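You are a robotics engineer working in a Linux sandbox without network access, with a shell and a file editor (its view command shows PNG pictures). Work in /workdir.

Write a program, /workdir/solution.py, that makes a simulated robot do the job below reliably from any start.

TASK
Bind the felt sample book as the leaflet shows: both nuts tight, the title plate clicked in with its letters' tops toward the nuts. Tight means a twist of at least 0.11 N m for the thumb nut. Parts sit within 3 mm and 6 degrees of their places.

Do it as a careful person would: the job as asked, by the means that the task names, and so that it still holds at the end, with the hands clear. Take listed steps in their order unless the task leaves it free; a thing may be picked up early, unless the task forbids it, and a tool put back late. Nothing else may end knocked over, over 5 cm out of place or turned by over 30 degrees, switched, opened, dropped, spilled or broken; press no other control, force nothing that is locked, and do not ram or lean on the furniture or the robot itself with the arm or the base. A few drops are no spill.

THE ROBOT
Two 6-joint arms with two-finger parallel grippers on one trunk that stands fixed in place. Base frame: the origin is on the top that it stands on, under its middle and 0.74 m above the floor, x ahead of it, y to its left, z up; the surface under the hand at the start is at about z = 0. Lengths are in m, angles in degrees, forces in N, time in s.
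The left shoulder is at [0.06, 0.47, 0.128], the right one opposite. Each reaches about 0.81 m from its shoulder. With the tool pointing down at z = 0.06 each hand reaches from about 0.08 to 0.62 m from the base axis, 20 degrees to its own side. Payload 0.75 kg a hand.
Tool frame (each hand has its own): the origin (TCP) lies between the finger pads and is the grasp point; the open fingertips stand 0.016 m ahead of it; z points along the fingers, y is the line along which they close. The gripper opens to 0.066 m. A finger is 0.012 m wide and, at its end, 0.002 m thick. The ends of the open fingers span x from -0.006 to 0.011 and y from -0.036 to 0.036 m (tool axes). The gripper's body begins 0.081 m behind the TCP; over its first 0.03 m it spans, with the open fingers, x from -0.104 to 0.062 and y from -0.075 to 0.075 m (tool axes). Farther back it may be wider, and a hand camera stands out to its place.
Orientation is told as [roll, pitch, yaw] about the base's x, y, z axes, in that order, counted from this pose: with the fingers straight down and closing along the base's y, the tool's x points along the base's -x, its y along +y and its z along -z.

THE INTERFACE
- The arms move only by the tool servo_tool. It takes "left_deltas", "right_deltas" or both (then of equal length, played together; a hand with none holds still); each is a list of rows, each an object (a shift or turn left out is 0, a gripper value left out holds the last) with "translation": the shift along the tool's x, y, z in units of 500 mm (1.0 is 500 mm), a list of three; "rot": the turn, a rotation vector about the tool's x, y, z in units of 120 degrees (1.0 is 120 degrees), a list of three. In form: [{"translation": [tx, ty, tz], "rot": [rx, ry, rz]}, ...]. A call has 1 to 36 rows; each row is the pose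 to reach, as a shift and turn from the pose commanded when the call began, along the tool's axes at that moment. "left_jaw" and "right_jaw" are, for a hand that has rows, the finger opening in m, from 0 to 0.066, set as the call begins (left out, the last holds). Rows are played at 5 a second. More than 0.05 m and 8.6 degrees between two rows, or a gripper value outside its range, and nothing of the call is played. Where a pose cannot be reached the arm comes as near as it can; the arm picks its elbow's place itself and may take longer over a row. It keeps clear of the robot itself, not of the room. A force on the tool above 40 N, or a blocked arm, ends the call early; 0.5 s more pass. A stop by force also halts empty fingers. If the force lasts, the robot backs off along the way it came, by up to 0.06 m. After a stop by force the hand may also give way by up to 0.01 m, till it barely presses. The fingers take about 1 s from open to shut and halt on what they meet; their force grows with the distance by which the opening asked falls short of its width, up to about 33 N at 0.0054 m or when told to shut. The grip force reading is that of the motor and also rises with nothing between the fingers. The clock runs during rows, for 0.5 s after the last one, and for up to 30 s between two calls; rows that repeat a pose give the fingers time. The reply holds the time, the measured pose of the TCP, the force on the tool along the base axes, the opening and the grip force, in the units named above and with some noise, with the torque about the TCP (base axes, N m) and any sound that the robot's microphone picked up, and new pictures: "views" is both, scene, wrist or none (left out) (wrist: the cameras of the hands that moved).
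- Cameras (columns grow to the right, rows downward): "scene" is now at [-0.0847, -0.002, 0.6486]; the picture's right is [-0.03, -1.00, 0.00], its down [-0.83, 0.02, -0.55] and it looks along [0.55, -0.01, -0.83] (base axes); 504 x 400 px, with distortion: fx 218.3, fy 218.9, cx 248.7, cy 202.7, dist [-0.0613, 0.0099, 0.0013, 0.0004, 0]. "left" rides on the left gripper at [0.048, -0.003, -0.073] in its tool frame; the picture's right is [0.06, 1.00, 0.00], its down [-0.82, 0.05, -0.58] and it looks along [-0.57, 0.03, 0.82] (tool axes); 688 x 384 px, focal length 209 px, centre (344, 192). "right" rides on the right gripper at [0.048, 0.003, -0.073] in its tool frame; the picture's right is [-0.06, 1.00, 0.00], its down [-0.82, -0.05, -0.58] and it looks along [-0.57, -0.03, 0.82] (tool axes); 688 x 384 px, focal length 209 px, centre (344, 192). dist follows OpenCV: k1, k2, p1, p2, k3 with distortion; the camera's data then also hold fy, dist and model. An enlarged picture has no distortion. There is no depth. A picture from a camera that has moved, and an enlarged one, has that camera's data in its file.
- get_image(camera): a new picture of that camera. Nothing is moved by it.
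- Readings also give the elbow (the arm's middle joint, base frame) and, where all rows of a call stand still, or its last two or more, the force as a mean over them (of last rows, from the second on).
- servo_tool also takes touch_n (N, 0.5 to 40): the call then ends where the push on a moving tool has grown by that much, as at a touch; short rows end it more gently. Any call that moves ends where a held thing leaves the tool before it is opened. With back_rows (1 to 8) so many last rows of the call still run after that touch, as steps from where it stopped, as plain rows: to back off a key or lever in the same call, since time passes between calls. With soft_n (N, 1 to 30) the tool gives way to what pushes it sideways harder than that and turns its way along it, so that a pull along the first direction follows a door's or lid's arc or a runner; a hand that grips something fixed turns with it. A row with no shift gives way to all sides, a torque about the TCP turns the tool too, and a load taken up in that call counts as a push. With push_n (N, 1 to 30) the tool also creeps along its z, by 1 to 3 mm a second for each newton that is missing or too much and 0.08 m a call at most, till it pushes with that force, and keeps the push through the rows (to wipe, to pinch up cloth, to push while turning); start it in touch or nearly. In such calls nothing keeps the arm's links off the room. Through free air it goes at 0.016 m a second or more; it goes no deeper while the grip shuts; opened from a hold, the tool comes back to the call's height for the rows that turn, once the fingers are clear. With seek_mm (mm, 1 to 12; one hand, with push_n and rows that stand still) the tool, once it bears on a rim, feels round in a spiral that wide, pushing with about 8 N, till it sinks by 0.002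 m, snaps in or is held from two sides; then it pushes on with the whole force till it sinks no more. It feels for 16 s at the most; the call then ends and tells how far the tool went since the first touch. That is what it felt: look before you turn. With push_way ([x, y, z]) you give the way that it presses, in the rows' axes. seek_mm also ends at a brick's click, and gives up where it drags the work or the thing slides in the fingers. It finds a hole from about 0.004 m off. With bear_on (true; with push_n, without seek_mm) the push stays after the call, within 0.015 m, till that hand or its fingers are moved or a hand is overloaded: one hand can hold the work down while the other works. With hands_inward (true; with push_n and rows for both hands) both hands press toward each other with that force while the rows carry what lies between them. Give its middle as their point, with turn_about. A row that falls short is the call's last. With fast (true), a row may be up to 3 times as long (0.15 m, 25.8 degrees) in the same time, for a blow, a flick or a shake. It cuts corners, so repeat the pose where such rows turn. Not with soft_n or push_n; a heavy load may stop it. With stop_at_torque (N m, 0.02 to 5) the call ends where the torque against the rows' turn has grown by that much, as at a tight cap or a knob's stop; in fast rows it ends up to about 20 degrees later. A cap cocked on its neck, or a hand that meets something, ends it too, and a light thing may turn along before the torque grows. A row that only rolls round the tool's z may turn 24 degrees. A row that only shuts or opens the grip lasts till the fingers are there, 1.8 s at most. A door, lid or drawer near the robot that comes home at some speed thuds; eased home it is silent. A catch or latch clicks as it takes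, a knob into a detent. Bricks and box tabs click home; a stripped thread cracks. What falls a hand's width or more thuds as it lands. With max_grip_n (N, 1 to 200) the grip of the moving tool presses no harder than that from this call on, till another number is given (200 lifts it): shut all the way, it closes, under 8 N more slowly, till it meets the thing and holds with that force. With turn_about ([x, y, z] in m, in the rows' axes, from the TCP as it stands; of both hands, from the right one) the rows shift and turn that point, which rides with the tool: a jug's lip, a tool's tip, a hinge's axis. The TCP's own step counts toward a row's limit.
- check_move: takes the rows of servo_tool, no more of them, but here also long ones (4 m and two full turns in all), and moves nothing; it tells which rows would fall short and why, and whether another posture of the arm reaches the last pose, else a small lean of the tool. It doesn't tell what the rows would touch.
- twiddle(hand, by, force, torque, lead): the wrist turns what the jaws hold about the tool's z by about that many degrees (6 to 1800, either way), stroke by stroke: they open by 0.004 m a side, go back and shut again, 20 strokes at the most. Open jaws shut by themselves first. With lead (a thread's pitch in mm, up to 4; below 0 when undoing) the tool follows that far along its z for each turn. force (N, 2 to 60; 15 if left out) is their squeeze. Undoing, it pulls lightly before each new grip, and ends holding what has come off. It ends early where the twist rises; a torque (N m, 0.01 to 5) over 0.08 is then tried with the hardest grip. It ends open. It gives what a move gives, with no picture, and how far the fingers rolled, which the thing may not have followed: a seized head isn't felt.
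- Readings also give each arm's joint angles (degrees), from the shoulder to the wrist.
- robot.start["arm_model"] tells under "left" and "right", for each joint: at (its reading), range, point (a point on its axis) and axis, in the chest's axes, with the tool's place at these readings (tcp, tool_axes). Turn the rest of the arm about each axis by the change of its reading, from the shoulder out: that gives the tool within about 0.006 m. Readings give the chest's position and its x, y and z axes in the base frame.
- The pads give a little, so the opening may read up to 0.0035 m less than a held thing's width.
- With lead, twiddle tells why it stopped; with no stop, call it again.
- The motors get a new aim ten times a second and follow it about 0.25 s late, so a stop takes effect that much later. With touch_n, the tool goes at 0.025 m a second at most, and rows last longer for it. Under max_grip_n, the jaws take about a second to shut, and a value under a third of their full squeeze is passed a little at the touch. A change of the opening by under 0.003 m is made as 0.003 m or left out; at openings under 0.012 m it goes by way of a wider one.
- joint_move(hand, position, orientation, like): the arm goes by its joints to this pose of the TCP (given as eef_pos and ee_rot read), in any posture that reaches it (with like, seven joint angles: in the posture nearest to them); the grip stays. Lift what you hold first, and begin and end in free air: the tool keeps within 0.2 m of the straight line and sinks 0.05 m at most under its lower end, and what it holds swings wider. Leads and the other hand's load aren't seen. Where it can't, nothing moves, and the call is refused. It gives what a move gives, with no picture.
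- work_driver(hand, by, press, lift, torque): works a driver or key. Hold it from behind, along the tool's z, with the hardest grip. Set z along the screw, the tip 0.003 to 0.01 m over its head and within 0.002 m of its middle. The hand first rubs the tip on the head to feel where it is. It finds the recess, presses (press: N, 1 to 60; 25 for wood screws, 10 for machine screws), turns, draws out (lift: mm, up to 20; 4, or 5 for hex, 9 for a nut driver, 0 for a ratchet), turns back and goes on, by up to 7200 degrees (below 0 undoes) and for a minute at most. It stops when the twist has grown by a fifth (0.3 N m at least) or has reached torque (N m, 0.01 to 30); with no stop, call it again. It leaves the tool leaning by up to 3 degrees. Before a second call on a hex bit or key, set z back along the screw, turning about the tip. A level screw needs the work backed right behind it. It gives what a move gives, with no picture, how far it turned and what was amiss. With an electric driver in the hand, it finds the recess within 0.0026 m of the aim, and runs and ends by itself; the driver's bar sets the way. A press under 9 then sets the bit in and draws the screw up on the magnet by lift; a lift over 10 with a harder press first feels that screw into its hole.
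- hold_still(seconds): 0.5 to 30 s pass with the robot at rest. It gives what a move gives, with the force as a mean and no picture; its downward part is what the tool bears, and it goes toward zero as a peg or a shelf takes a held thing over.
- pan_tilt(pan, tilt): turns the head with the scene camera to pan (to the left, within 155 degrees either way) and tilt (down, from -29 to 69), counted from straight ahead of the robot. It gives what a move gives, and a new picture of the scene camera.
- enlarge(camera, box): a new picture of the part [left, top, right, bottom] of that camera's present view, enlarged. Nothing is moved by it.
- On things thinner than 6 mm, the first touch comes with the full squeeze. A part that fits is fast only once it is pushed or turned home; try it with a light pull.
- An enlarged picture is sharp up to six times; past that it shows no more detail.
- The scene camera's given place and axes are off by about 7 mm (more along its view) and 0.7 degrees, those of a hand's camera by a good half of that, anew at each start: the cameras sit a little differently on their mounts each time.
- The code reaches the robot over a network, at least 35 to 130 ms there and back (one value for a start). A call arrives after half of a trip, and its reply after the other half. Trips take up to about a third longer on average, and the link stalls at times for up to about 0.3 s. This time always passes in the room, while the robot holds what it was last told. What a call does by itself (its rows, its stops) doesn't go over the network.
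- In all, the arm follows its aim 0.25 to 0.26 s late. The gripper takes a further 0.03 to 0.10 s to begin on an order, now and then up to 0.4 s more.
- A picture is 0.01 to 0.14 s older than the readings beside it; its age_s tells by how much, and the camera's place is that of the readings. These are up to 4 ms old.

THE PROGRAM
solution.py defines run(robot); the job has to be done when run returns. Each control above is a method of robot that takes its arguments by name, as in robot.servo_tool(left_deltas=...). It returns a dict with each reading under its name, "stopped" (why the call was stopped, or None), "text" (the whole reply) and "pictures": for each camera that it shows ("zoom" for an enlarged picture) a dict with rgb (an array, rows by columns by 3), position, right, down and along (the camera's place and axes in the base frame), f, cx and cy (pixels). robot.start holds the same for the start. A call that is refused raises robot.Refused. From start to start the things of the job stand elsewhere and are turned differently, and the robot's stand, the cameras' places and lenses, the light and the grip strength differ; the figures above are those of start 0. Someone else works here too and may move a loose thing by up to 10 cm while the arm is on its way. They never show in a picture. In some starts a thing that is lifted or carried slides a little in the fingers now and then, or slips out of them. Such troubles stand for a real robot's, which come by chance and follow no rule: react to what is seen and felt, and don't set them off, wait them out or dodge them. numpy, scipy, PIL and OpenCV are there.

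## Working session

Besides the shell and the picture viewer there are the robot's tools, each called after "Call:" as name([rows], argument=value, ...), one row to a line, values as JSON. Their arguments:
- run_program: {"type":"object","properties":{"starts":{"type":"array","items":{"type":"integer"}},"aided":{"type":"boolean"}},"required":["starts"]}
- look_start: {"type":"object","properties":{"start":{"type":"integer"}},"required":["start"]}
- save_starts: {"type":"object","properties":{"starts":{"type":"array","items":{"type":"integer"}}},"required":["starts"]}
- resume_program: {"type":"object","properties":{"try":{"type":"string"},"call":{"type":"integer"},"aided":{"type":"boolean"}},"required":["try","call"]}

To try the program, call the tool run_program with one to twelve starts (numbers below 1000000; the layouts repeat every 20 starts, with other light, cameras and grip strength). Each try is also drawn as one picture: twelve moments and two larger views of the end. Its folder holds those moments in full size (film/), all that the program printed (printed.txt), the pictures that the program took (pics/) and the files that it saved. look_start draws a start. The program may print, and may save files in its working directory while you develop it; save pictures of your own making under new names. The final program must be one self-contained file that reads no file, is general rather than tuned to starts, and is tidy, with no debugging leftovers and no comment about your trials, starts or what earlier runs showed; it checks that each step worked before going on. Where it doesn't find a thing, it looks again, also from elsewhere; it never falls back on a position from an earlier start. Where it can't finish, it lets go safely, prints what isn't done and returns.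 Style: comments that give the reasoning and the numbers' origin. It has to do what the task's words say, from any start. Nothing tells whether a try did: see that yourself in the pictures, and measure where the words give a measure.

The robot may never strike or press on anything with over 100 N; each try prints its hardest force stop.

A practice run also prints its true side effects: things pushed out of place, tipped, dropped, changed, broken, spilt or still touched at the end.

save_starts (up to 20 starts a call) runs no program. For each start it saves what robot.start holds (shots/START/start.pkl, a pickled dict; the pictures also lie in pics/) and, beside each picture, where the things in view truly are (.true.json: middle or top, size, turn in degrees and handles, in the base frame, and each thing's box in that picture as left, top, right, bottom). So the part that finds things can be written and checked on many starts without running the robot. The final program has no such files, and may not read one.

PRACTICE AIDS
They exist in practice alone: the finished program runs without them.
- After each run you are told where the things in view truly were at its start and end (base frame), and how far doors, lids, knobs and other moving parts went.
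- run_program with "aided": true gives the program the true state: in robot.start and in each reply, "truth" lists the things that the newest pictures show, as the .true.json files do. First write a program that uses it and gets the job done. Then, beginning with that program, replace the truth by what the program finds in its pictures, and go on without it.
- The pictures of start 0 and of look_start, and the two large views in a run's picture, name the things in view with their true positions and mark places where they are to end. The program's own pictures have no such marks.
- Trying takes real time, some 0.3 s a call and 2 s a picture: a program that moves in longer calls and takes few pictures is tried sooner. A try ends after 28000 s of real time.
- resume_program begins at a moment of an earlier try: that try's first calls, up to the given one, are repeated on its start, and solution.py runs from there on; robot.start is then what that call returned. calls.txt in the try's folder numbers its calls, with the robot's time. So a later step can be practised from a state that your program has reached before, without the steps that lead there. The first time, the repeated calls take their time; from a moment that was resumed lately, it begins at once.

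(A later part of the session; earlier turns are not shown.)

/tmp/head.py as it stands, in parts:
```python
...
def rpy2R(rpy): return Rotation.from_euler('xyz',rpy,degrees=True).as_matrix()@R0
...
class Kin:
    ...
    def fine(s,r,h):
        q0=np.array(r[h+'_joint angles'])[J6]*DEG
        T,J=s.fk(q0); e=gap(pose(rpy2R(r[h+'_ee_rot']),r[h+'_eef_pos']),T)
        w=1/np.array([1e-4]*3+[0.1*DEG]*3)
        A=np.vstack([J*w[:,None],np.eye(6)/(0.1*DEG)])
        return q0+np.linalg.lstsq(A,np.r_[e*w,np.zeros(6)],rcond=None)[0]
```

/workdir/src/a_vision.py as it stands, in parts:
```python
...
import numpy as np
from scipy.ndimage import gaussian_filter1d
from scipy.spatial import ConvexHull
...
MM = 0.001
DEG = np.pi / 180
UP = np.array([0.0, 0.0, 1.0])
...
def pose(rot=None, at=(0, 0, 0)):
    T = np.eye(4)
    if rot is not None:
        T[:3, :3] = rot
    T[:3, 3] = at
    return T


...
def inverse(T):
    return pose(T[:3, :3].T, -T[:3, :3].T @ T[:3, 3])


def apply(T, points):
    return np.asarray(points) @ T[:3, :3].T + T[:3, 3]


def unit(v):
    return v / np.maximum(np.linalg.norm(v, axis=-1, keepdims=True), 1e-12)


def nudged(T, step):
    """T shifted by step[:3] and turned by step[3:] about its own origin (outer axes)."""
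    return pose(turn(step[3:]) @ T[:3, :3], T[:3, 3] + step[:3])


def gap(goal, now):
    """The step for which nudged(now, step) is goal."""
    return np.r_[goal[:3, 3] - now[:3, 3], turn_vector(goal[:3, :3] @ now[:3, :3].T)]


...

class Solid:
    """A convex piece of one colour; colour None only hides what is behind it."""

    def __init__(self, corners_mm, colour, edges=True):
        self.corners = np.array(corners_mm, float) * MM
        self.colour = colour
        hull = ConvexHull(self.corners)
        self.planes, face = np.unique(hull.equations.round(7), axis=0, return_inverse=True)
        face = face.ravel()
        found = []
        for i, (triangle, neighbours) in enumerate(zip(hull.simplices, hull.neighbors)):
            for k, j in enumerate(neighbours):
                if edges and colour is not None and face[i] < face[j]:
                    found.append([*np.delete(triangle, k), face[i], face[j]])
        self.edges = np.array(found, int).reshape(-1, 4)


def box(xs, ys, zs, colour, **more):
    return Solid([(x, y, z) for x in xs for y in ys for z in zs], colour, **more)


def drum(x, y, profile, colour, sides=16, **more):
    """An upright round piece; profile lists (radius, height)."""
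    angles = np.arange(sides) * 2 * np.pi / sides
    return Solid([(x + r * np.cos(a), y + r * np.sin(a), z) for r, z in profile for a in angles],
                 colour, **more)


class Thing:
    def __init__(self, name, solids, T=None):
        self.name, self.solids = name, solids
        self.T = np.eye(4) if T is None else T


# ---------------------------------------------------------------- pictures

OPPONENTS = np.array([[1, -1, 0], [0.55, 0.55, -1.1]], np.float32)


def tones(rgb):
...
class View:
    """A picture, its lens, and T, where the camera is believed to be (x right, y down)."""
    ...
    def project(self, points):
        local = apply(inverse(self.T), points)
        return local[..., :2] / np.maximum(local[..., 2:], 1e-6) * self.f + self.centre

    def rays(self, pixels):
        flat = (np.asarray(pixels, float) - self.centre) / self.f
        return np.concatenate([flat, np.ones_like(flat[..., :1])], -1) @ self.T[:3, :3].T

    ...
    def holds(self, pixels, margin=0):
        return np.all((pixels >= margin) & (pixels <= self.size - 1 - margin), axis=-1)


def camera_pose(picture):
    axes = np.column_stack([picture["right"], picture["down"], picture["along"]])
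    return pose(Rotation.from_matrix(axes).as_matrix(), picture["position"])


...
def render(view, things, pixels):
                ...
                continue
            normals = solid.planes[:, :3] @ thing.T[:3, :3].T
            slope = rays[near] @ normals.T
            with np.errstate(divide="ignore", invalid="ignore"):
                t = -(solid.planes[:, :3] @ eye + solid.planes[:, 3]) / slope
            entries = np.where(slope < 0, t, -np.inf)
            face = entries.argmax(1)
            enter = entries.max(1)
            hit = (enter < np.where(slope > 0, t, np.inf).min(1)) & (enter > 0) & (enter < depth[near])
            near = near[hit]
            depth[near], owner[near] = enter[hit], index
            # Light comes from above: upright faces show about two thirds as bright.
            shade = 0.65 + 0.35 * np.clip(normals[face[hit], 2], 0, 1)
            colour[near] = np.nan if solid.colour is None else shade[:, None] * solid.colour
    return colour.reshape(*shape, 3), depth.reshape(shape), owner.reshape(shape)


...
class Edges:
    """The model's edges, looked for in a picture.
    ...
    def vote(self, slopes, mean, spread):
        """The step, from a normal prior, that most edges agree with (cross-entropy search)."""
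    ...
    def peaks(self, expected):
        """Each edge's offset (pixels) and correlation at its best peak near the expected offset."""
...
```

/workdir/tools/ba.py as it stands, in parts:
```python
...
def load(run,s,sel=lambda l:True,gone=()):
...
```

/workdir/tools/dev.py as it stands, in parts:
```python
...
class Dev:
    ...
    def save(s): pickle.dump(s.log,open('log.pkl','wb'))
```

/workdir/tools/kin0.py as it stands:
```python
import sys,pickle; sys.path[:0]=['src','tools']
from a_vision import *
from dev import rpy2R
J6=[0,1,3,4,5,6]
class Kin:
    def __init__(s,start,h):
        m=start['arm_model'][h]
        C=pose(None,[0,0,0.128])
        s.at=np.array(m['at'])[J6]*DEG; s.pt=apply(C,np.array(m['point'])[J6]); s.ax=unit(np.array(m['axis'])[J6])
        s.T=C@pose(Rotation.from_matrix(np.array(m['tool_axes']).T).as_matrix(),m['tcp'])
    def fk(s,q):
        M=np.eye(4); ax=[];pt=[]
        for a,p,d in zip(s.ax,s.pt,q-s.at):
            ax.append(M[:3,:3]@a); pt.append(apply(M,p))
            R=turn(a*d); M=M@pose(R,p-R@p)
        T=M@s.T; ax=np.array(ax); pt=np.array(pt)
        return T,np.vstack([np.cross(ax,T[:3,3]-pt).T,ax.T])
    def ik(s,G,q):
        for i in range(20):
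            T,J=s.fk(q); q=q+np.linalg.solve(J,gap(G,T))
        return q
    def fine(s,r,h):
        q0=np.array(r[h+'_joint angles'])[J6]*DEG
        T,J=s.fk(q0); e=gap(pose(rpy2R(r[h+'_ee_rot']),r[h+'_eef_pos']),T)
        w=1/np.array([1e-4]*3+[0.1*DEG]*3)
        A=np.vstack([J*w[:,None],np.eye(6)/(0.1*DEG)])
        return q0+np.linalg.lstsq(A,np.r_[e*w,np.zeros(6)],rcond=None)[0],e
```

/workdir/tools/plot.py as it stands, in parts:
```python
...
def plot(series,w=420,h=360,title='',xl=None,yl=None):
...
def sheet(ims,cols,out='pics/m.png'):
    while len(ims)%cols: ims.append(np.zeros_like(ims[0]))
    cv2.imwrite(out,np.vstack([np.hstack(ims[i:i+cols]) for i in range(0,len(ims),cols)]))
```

View /workdir/pics/m.png

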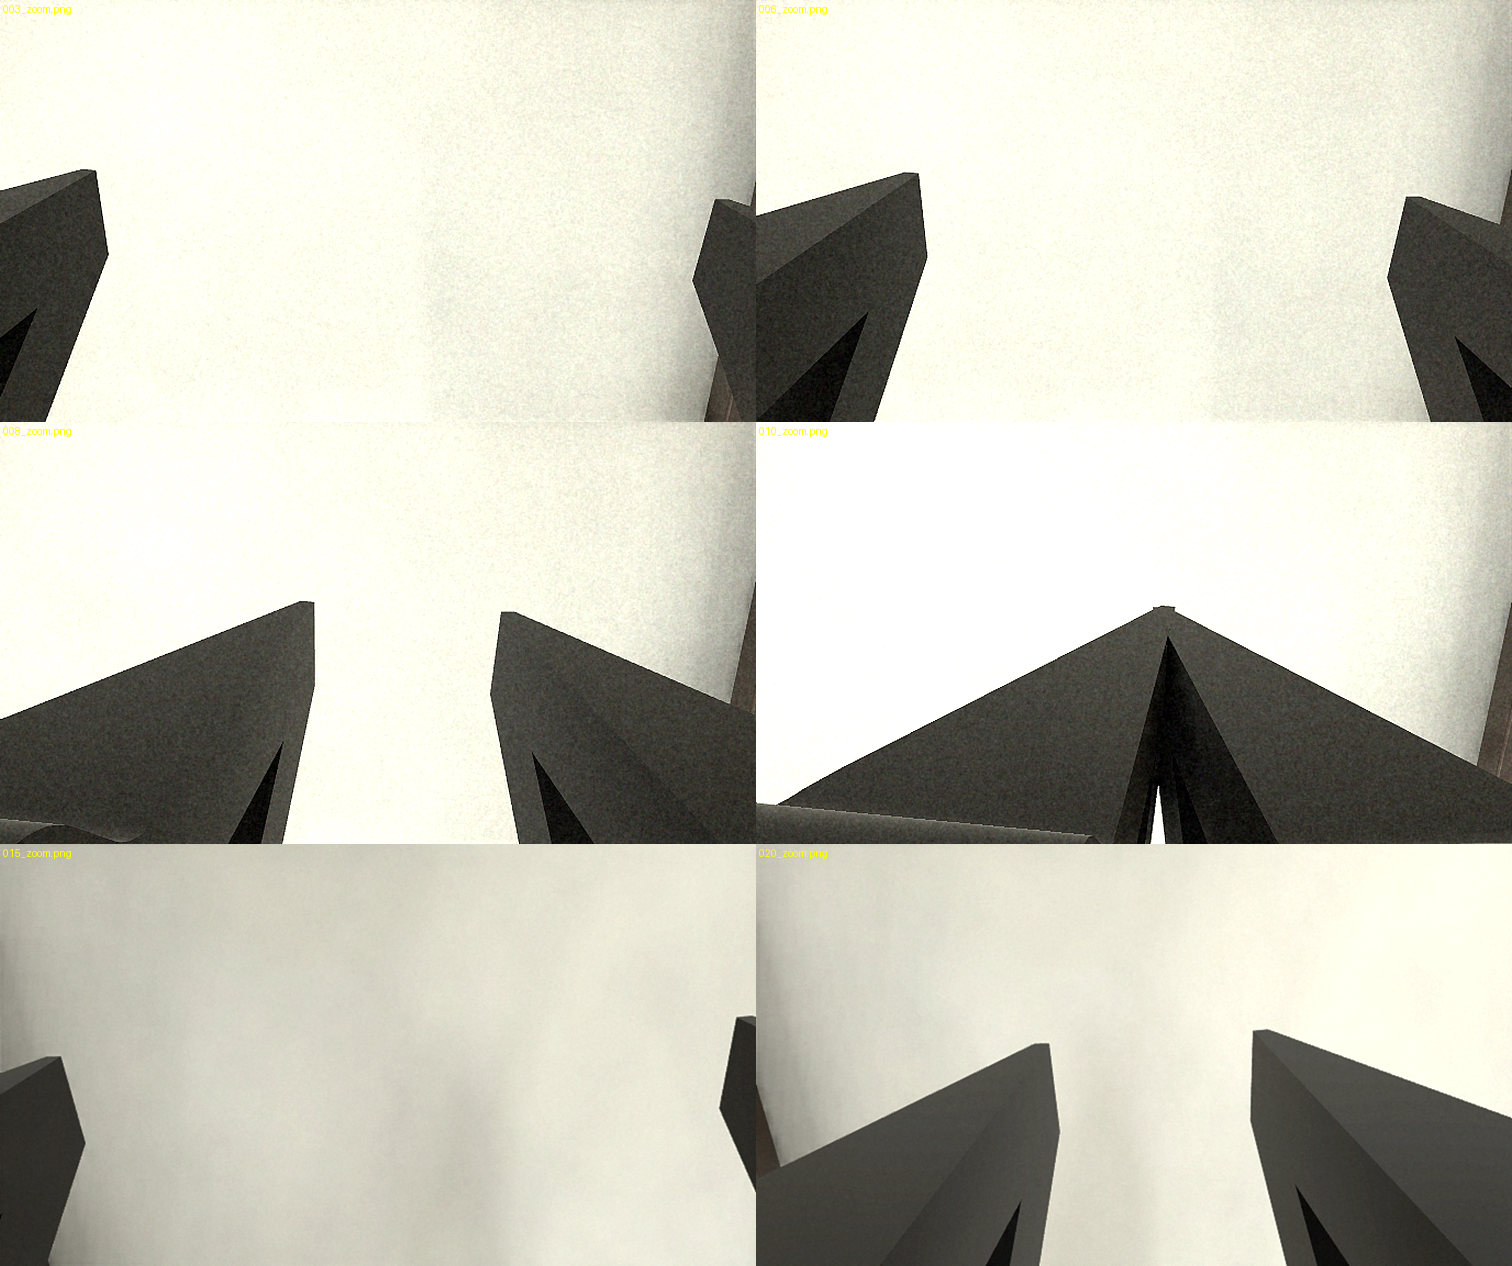

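```bash
cd /workdir; cat > tools/t10.py <<'E'
from kin0 import *
from plot import *
np.set_printoptions(suppress=True,precision=2,linewidth=220)
st=pickle.load(open('shots/0/start.pkl','rb')); k=Kin(st,'left')
L=pickle.load(open('runs/009_start0/log.pkl','rb'))
q0=k.ik(pose(rpy2R([0,-12,-90]),[0.31,0,0.14]),k.at)
rad=unit(np.array([0.25,-0.47,0])); tan=np.cross(UP,rad)
out=[]
for x in L:
    T=k.fk(q0+x[3])[0]; C=k.fk(q0+x[1][-1])[0]; g=gap(T,C); g[:3]+=(T[:3,2]-C[:3,2])*0.016
    out.append([g[:3]@rad/MM,g[:3]@tan/MM,g[2]/MM,g[3:]@tan/DEG,g[3:]@rad/DEG,g[5]/DEG])
out=np.array(out); t=[x[4] for x in L]
sheet([plot([(t,out[:,j])],title=n,w=1600,h=190) for j,n in enumerate(['radial','tang','z','pitch','roll','yaw'])],1)
E
python tools/t10.py
```

```text
(no output)
```

View /workdir/pics/m.png

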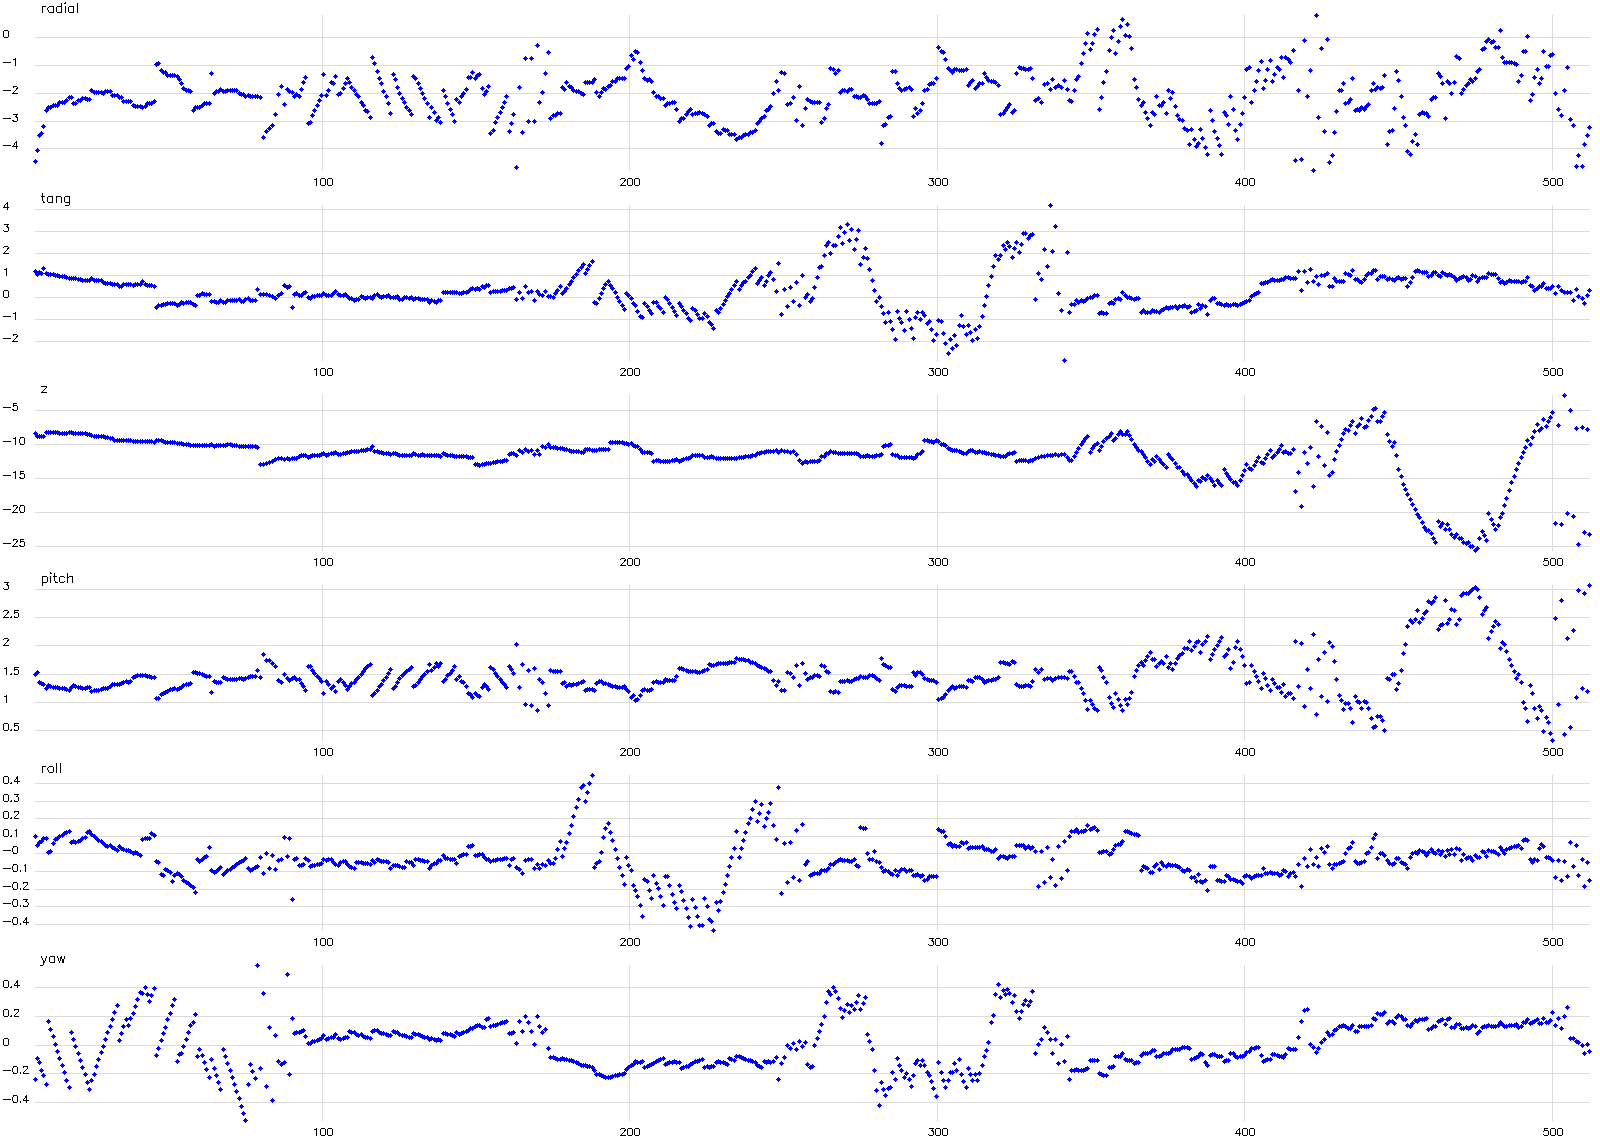

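```bash
cd /workdir; cp src/a_vision.py tools/a_vision_old.py; python - <<'E'
s=open('src/a_vision.py').read()
a=s.index("class Solid:"); b=s.index("def box(")
s=s[:a]+'''class Solid:
    """A convex piece of one colour, in mm; colour None only hides what is behind it.

    A flat piece may have upright holes, each given as (x, y, radius).
    """

    def __init__(self, corners, colour, edges=True, holes=()):
        self.corners = np.array(corners, float) * MM
        self.colour = None if colour is None else np.array(colour, float)
        self.holes = np.array(holes, float) * MM
        self.low, self.high = self.corners[:, 2].min(), self.corners[:, 2].max()
        hull = ConvexHull(self.corners)
        self.planes, face = np.unique(hull.equations.round(7), axis=0, return_inverse=True)
        face = face.ravel()
        found = []  # each edge: its two corners and the two faces that meet in it
        for i, (triangle, neighbours) in enumerate(zip(hull.simplices, hull.neighbors)):
            for k, j in enumerate(neighbours):
                if edges and colour is not None and face[i] < face[j]:
                    found.append([*np.delete(triangle, k), face[i], face[j]])
        top, bottom = self.planes[:, 2].argmax(), self.planes[:, 2].argmin()
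        for x, y, radius in self.holes:
            for z in (self.low, self.high):
                first = len(self.corners)
                self.corners = np.vstack([self.corners, ring(x, y, z, radius, 24)])
                found += [[first + k, first + (k + 1) % 24, top, bottom] for k in range(24)]
        self.edges = np.array(found, int).reshape(-1, 4)


def ring(x, y, z, radius, sides):
    angles = np.arange(sides) * 2 * np.pi / sides
    return np.c_[x + radius * np.cos(angles), y + radius * np.sin(angles), np.full(sides, z)]


'''+s[b:]
a=s.index("def drum("); b=s.index("# ---------------------------------------------------------------- pictures")
s=s[:a]+'''def drum(x, y, profile, colour, sides=16, **more):
    """An upright round piece; profile lists (radius, height)."""
    return Solid(np.vstack([ring(x, y, z, r, sides) for r, z in profile]), colour, **more)


def spread_of(shift, turning):
    """Covariance of a step, from standard deviations in mm and degrees (one each, or three)."""
    return np.diag(np.r_[np.broadcast_to(shift, 3) * MM, np.broadcast_to(turning, 3) * DEG] ** 2)


class Thing:
    """Solids at a pose T that is known within `spread`. A thing that rides goes with the camera."""

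    def __init__(self, name, solids, T, spread=None, rides=False):
        self.name, self.solids, self.T, self.spread, self.rides = name, solids, T, spread, rides


'''+s[b:]
s=s.replace('''            hit = (enter < np.where(slope > 0, t, np.inf).min(1)) & (enter > 0) & (enter < depth[near])
            near = near[hit]
            depth[near], owner[near] = enter[hit], index
            # Light comes from above: upright faces show about two thirds as bright.
            shade = 0.65 + 0.35 * np.clip(normals[face[hit], 2], 0, 1)
            colour[near] = np.nan if solid.colour is None else shade[:, None] * solid.colour
''','''            leave = np.where(slope > 0, t, np.inf).min(1)
            hit = (enter < leave) & (enter > 0) & (enter < depth[near])
            # Light comes from above: upright faces show about two thirds as bright.
            shade = 0.65 + 0.35 * np.clip(normals[face, 2], 0, 1)
            for x, y, radius in solid.holes:
                way = (rays[near] @ thing.T[:3, :3])[:, :2]
                enters, leaves = (np.linalg.norm(eye[:2] + way * d[:, None] - [x, y], axis=1) < radius
                                  for d in (enter, leave))
                hit &= ~(enters & leaves)
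                shade[enters], enter[enters] = 0.4, leave[enters]
            near = near[hit]
            depth[near], owner[near] = enter[hit], index
            colour[near] = np.nan if solid.colour is None else shade[hit, None] * solid.colour
''')
s=s.replace("from scipy.ndimage","from scipy.linalg import block_diag\nfrom scipy.ndimage")
s+='''

def fit(view, things, free, levels, camera=None):
    """Move the free things, and the camera if its spread is given, onto the picture's edges.

    levels lists (scale, reach) from coarse to fine. Returns the last edges, with how well
    each was met, and the covariance that is left (the camera's block first).
    """
    blocks = ([] if camera is None else [view]) + free
    stiffness = np.linalg.inv(block_diag(*[camera if b is view else b.spread for b in blocks]))
    believed = [b.T.copy() for b in blocks]
    rides = np.array([t.rides for t in things])
    wanted = [i for i, t in enumerate(things) if t in free or (camera is not None and not t.rides)]
    for scale, reach in levels:
        edges = Edges(view, things, wanted, scale, reach)
        slopes = np.hstack([edges.slopes(b.T[:3, 3]) * (
            rides[edges.index] - 1.0 if b is view else edges.index == things.index(b))[:, None] for b in blocks])
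        mean = np.concatenate([gap(T, b.T) for T, b in zip(believed, blocks)])
        wide = len(blocks) == 1 and reach > 4
        step = edges.vote(slopes, mean, np.linalg.inv(stiffness)) if wide else 0 * mean
        for k in range(8):
            if k % 3 == 0:
                offsets, peak = edges.peaks(slopes @ step)
            miss = offsets - slopes @ step
            noise = scale * max(0.3, 0.7 ** k * reach / 4)
            # Neighbouring points share their errors, so four of them count as one.
            weight = np.clip((peak - 0.55) / 0.25, 0, 1) / (1 + (miss / noise / 2) ** 2) ** 2 / noise ** 2 / 4
            information = slopes.T @ (slopes * weight[:, None]) + stiffness
            step = np.linalg.solve(information, slopes.T @ (weight * offsets) + stiffness @ mean)
        before = view.T
        for b, own in zip(blocks, step.reshape(-1, 6)):
            b.T = nudged(b.T, own)
        carry = view.T @ inverse(before)
        believed = [carry @ T if b is not view and b.rides else T for T, b in zip(believed, blocks)]
        for thing in things:
            if thing.rides:
                thing.T = carry @ thing.T
    edges.miss, edges.peak, edges.offsets = offsets - slopes @ step, peak, offsets
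    edges.met = (peak > 0.7) & (np.abs(edges.miss) < 0.8 * scale)
    return edges, np.linalg.inv(information)
'''
open('src/a_vision.py','w').write(s)
E
cat > tools/fing.py <<'E'
from ba import *
from scipy.optimize import least_squares
from PIL import Image
# silhouette points of the finger tips in the zoomed pictures
L=pickle.load(open('runs/006_start0/log.pkl','rb'))
data=[]
for l in L:
    r=l['reply']
    if 'left_eef_pos' in r: last=r
    if l['tag'] in('z66','z52','z20'):
        h=l['args']['camera']; p=r['pictures']['zoom']
        T=inverse(pose(rpy2R(last[h+'_ee_rot']),last[h+'_eef_pos']))@camera_pose(p)
        T[:3,3]=[.0473,-.0023*(1 if h=='left' else -1),-.0736]
        data.append((h,last[h+'_opening'],View(p,T)))
        print(h,last[h+'_opening'],last[h+'_gripper_force'],T[:3,:3].T.ravel().round(3))
def model(F,op):
    o=op*500+F['d0']; so=[]
    for s in(-1,1):
        so.append(Solid([(x,s*(o+y),16) for x in(2.5+F['w'],2.5-F['w']) for y in(0,F['t'])]+[(F['xa'],s*(o+F['ya']),-4),(F['xb'],s*(o+F['ya']),-4),(F['xa'],s*(o+F['yb']),-4),(F['xb'],s*(o+F['yb']),-4)],(20,20,20)))
    return so
F=dict(d0=0,w=5,t=1.2,xa=12,xb=-10,ya=1.3,yb=11); keys=list(F)
pts=[]
for h,op,v in data:
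    g=cv2.GaussianBlur(v.rgb.mean(2),(0,0),1); g=cv2.resize(g,None,fx=4,fy=4,interpolation=cv2.INTER_LINEAR)
    cs=cv2.findContours((g<65).astype('u1'),cv2.RETR_EXTERNAL,cv2.CHAIN_APPROX_NONE)[0]
    P=(np.vstack([c[::12,0] for c in cs if len(c)>300])+0.5)/4-0.5
    P=P[v.holds(P,4)]; pts.append(P)
def dist(F,op,v,T,P):
    d=[]
    for so in model(F,op):
        hull=cv2.convexHull(v.project(apply(T,so.corners)).astype('f4')*16)
        d.append([cv2.pointPolygonTest(hull,(float(a*16),float(b*16)),True)/16 for a,b in P])
    return np.max(d,0)
def unpack(x): return dict(zip(keys,x)),{'left':nudged(np.eye(4),x[7:13]*([MM]*3+[DEG]*3)),'right':nudged(np.eye(4),x[13:19]*([MM]*3+[DEG]*3))}
x=np.r_[list(F.values()),np.zeros(12)]
# keep points near the tips
keep=[]
for (h,op,v),P in zip(data,pts):
    c=[]
    for half in(P[P[:,0]<360],P[P[:,0]>=360]):
        half=half[(half[:,0]<660)|(half[:,1]<260)] if h=='left' else half[(half[:,0]>25)|(half[:,1]>260)|(op>0.06)]
        top=half[half[:,1].argmin()]
        c.append(half[np.linalg.norm(half-top-[0,40],axis=1)<110])
    keep.append(np.vstack(c))
def res(x):
    F,T=unpack(x)
    return np.r_[np.concatenate([dist(F,op,v,T[h],P) for (h,op,v),P in zip(data,keep)]),x[10:13]*4,x[16:19]*4]
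for fs in(10,1,0.4):
    x=least_squares(res,x,loss='cauchy',f_scale=fs,diff_step=None,x_scale=1,jac=lambda x:np.array([(res(x+0.02*e)-res(x-0.02*e))/0.04 for e in np.eye(len(x))]).T,max_nfev=12).x
    print(dict(zip(keys,x.round(2))),x[7:13],x[13:],np.median(np.abs(res(x))))
E
python tools/fing.py
```

```text
left 0.0661 0.0 [ 0.06  1.   -0.   -0.82  0.05 -0.57 -0.57  0.04  0.82]
left 0.052 0.1 [ 0.06  1.   -0.   -0.82  0.05 -0.57 -0.57  0.04  0.82]
left 0.02 0.0 [ 0.06  1.   -0.   -0.82  0.05 -0.57 -0.57  0.04  0.82]
right 0.0661 0.1 [-0.06  1.    0.   -0.82 -0.05 -0.57 -0.57 -0.04  0.82]
right 0.052 0.2 [-0.06  1.    0.   -0.82 -0.05 -0.58 -0.57 -0.03  0.82]
right 0.02 0.0 [-0.06  1.   -0.   -0.82 -0.05 -0.58 -0.57 -0.03  0.82]
{'d0': np.float64(-0.09), 'w': np.float64(5.1), 't': np.float64(1.61), 'xa': np.float64(8.49), 'xb': np.float64(-11.4), 'ya': np.float64(2.78), 'yb': np.float64(18.24)} [ 0.26  3.89  1.19  0.81 -0.09 -0.54] [ 1.99  1.83 -6.59  0.47  1.68  0.27] 0.684997847402234
{'d0': np.float64(-0.02), 'w': np.float64(5.08), 't': np.float64(1.58), 'xa': np.float64(10.24), 'xb': np.float64(-9.81), 'ya': np.float64(2.11), 'yb': np.float64(13.94)} [-0.2   3.63  1.6   0.11  0.96 -0.61] [ 1.92  1.77 -6.35  0.34  1.28  0.05] 0.34479571618645466
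{'d0': np.float64(-0.02), 'w': np.float64(5.1), 't': np.float64(1.51), 'xa': np.float64(11.46), 'xb': np.float64(-9.25), 'ya': np.float64(2.01), 'yb': np.float64(12.06)} [-0.51  3.57  1.69 -0.06  2.06 -0.67] [ 1.69  1.78 -6.32  0.35  2.23  0.04] 0.2655393408247074
```

```bash
cd /workdir; sed -i 's/x\[10:13\]\*4,x\[16:19\]\*4\]/x[10:13]*[4,100,4],x[16:19]*[4,100,4]]/; s/loss=.cauchy.,f_scale=fs/loss=lambda z:np.where(np.arange(len(z))<len(z)-6,np.array([np.log1p(z),1\/(1+z),-1\/(1+z)**2]),np.array([z,z*0+1,z*0])),f_scale=fs/; s/for fs in(10,1,0.4)/for fs in(10,1,0.4,0.4,0.4)/' tools/fing.py; cat >> tools/fing.py <<'E'
F,T=unpack(x); ims=[]
for (h,op,v),P in zip(data,keep):
    im=np.clip(v.rgb*1.8,0,255).astype('u1').copy()
    for so in model(F,op):
        hull=cv2.convexHull((v.project(apply(T[h],so.corners))*16).astype('i4')); cv2.polylines(im,[hull],True,(255,0,0),1,cv2.LINE_AA,4)
    ims.append(im)
Image.fromarray(np.vstack([np.hstack([ims[1],ims[2]]),np.hstack([ims[4],ims[5]])])).save('pics/m.png')
E
python tools/fing.py | tail -3
```

```text
{'d0': np.float64(-0.01), 'w': np.float64(5.06), 't': np.float64(1.54), 'xa': np.float64(11.31), 'xb': np.float64(-10.1), 'ya': np.float64(2.05), 'yb': np.float64(10.59)} [ 0.    3.56  1.64 -0.06 -0.   -0.68] [ 2.22  1.75 -6.38  0.27  0.   -0.02] 0.2611448925481019
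{'d0': np.float64(-0.01), 'w': np.float64(5.06), 't': np.float64(1.54), 'xa': np.float64(11.3), 'xb': np.float64(-10.14), 'ya': np.float64(2.07), 'yb': np.float64(10.62)} [ 0.01  3.57  1.63 -0.05 -0.   -0.68] [ 2.22  1.75 -6.39  0.27  0.   -0.02] 0.2616485412782099
{'d0': np.float64(-0.01), 'w': np.float64(5.06), 't': np.float64(1.54), 'xa': np.float64(11.3), 'xb': np.float64(-10.14), 'ya': np.float64(2.07), 'yb': np.float64(10.62)} [ 0.01  3.57  1.63 -0.05 -0.   -0.68] [ 2.22  1.75 -6.39  0.27  0.   -0.02] 0.2617789195821762
```

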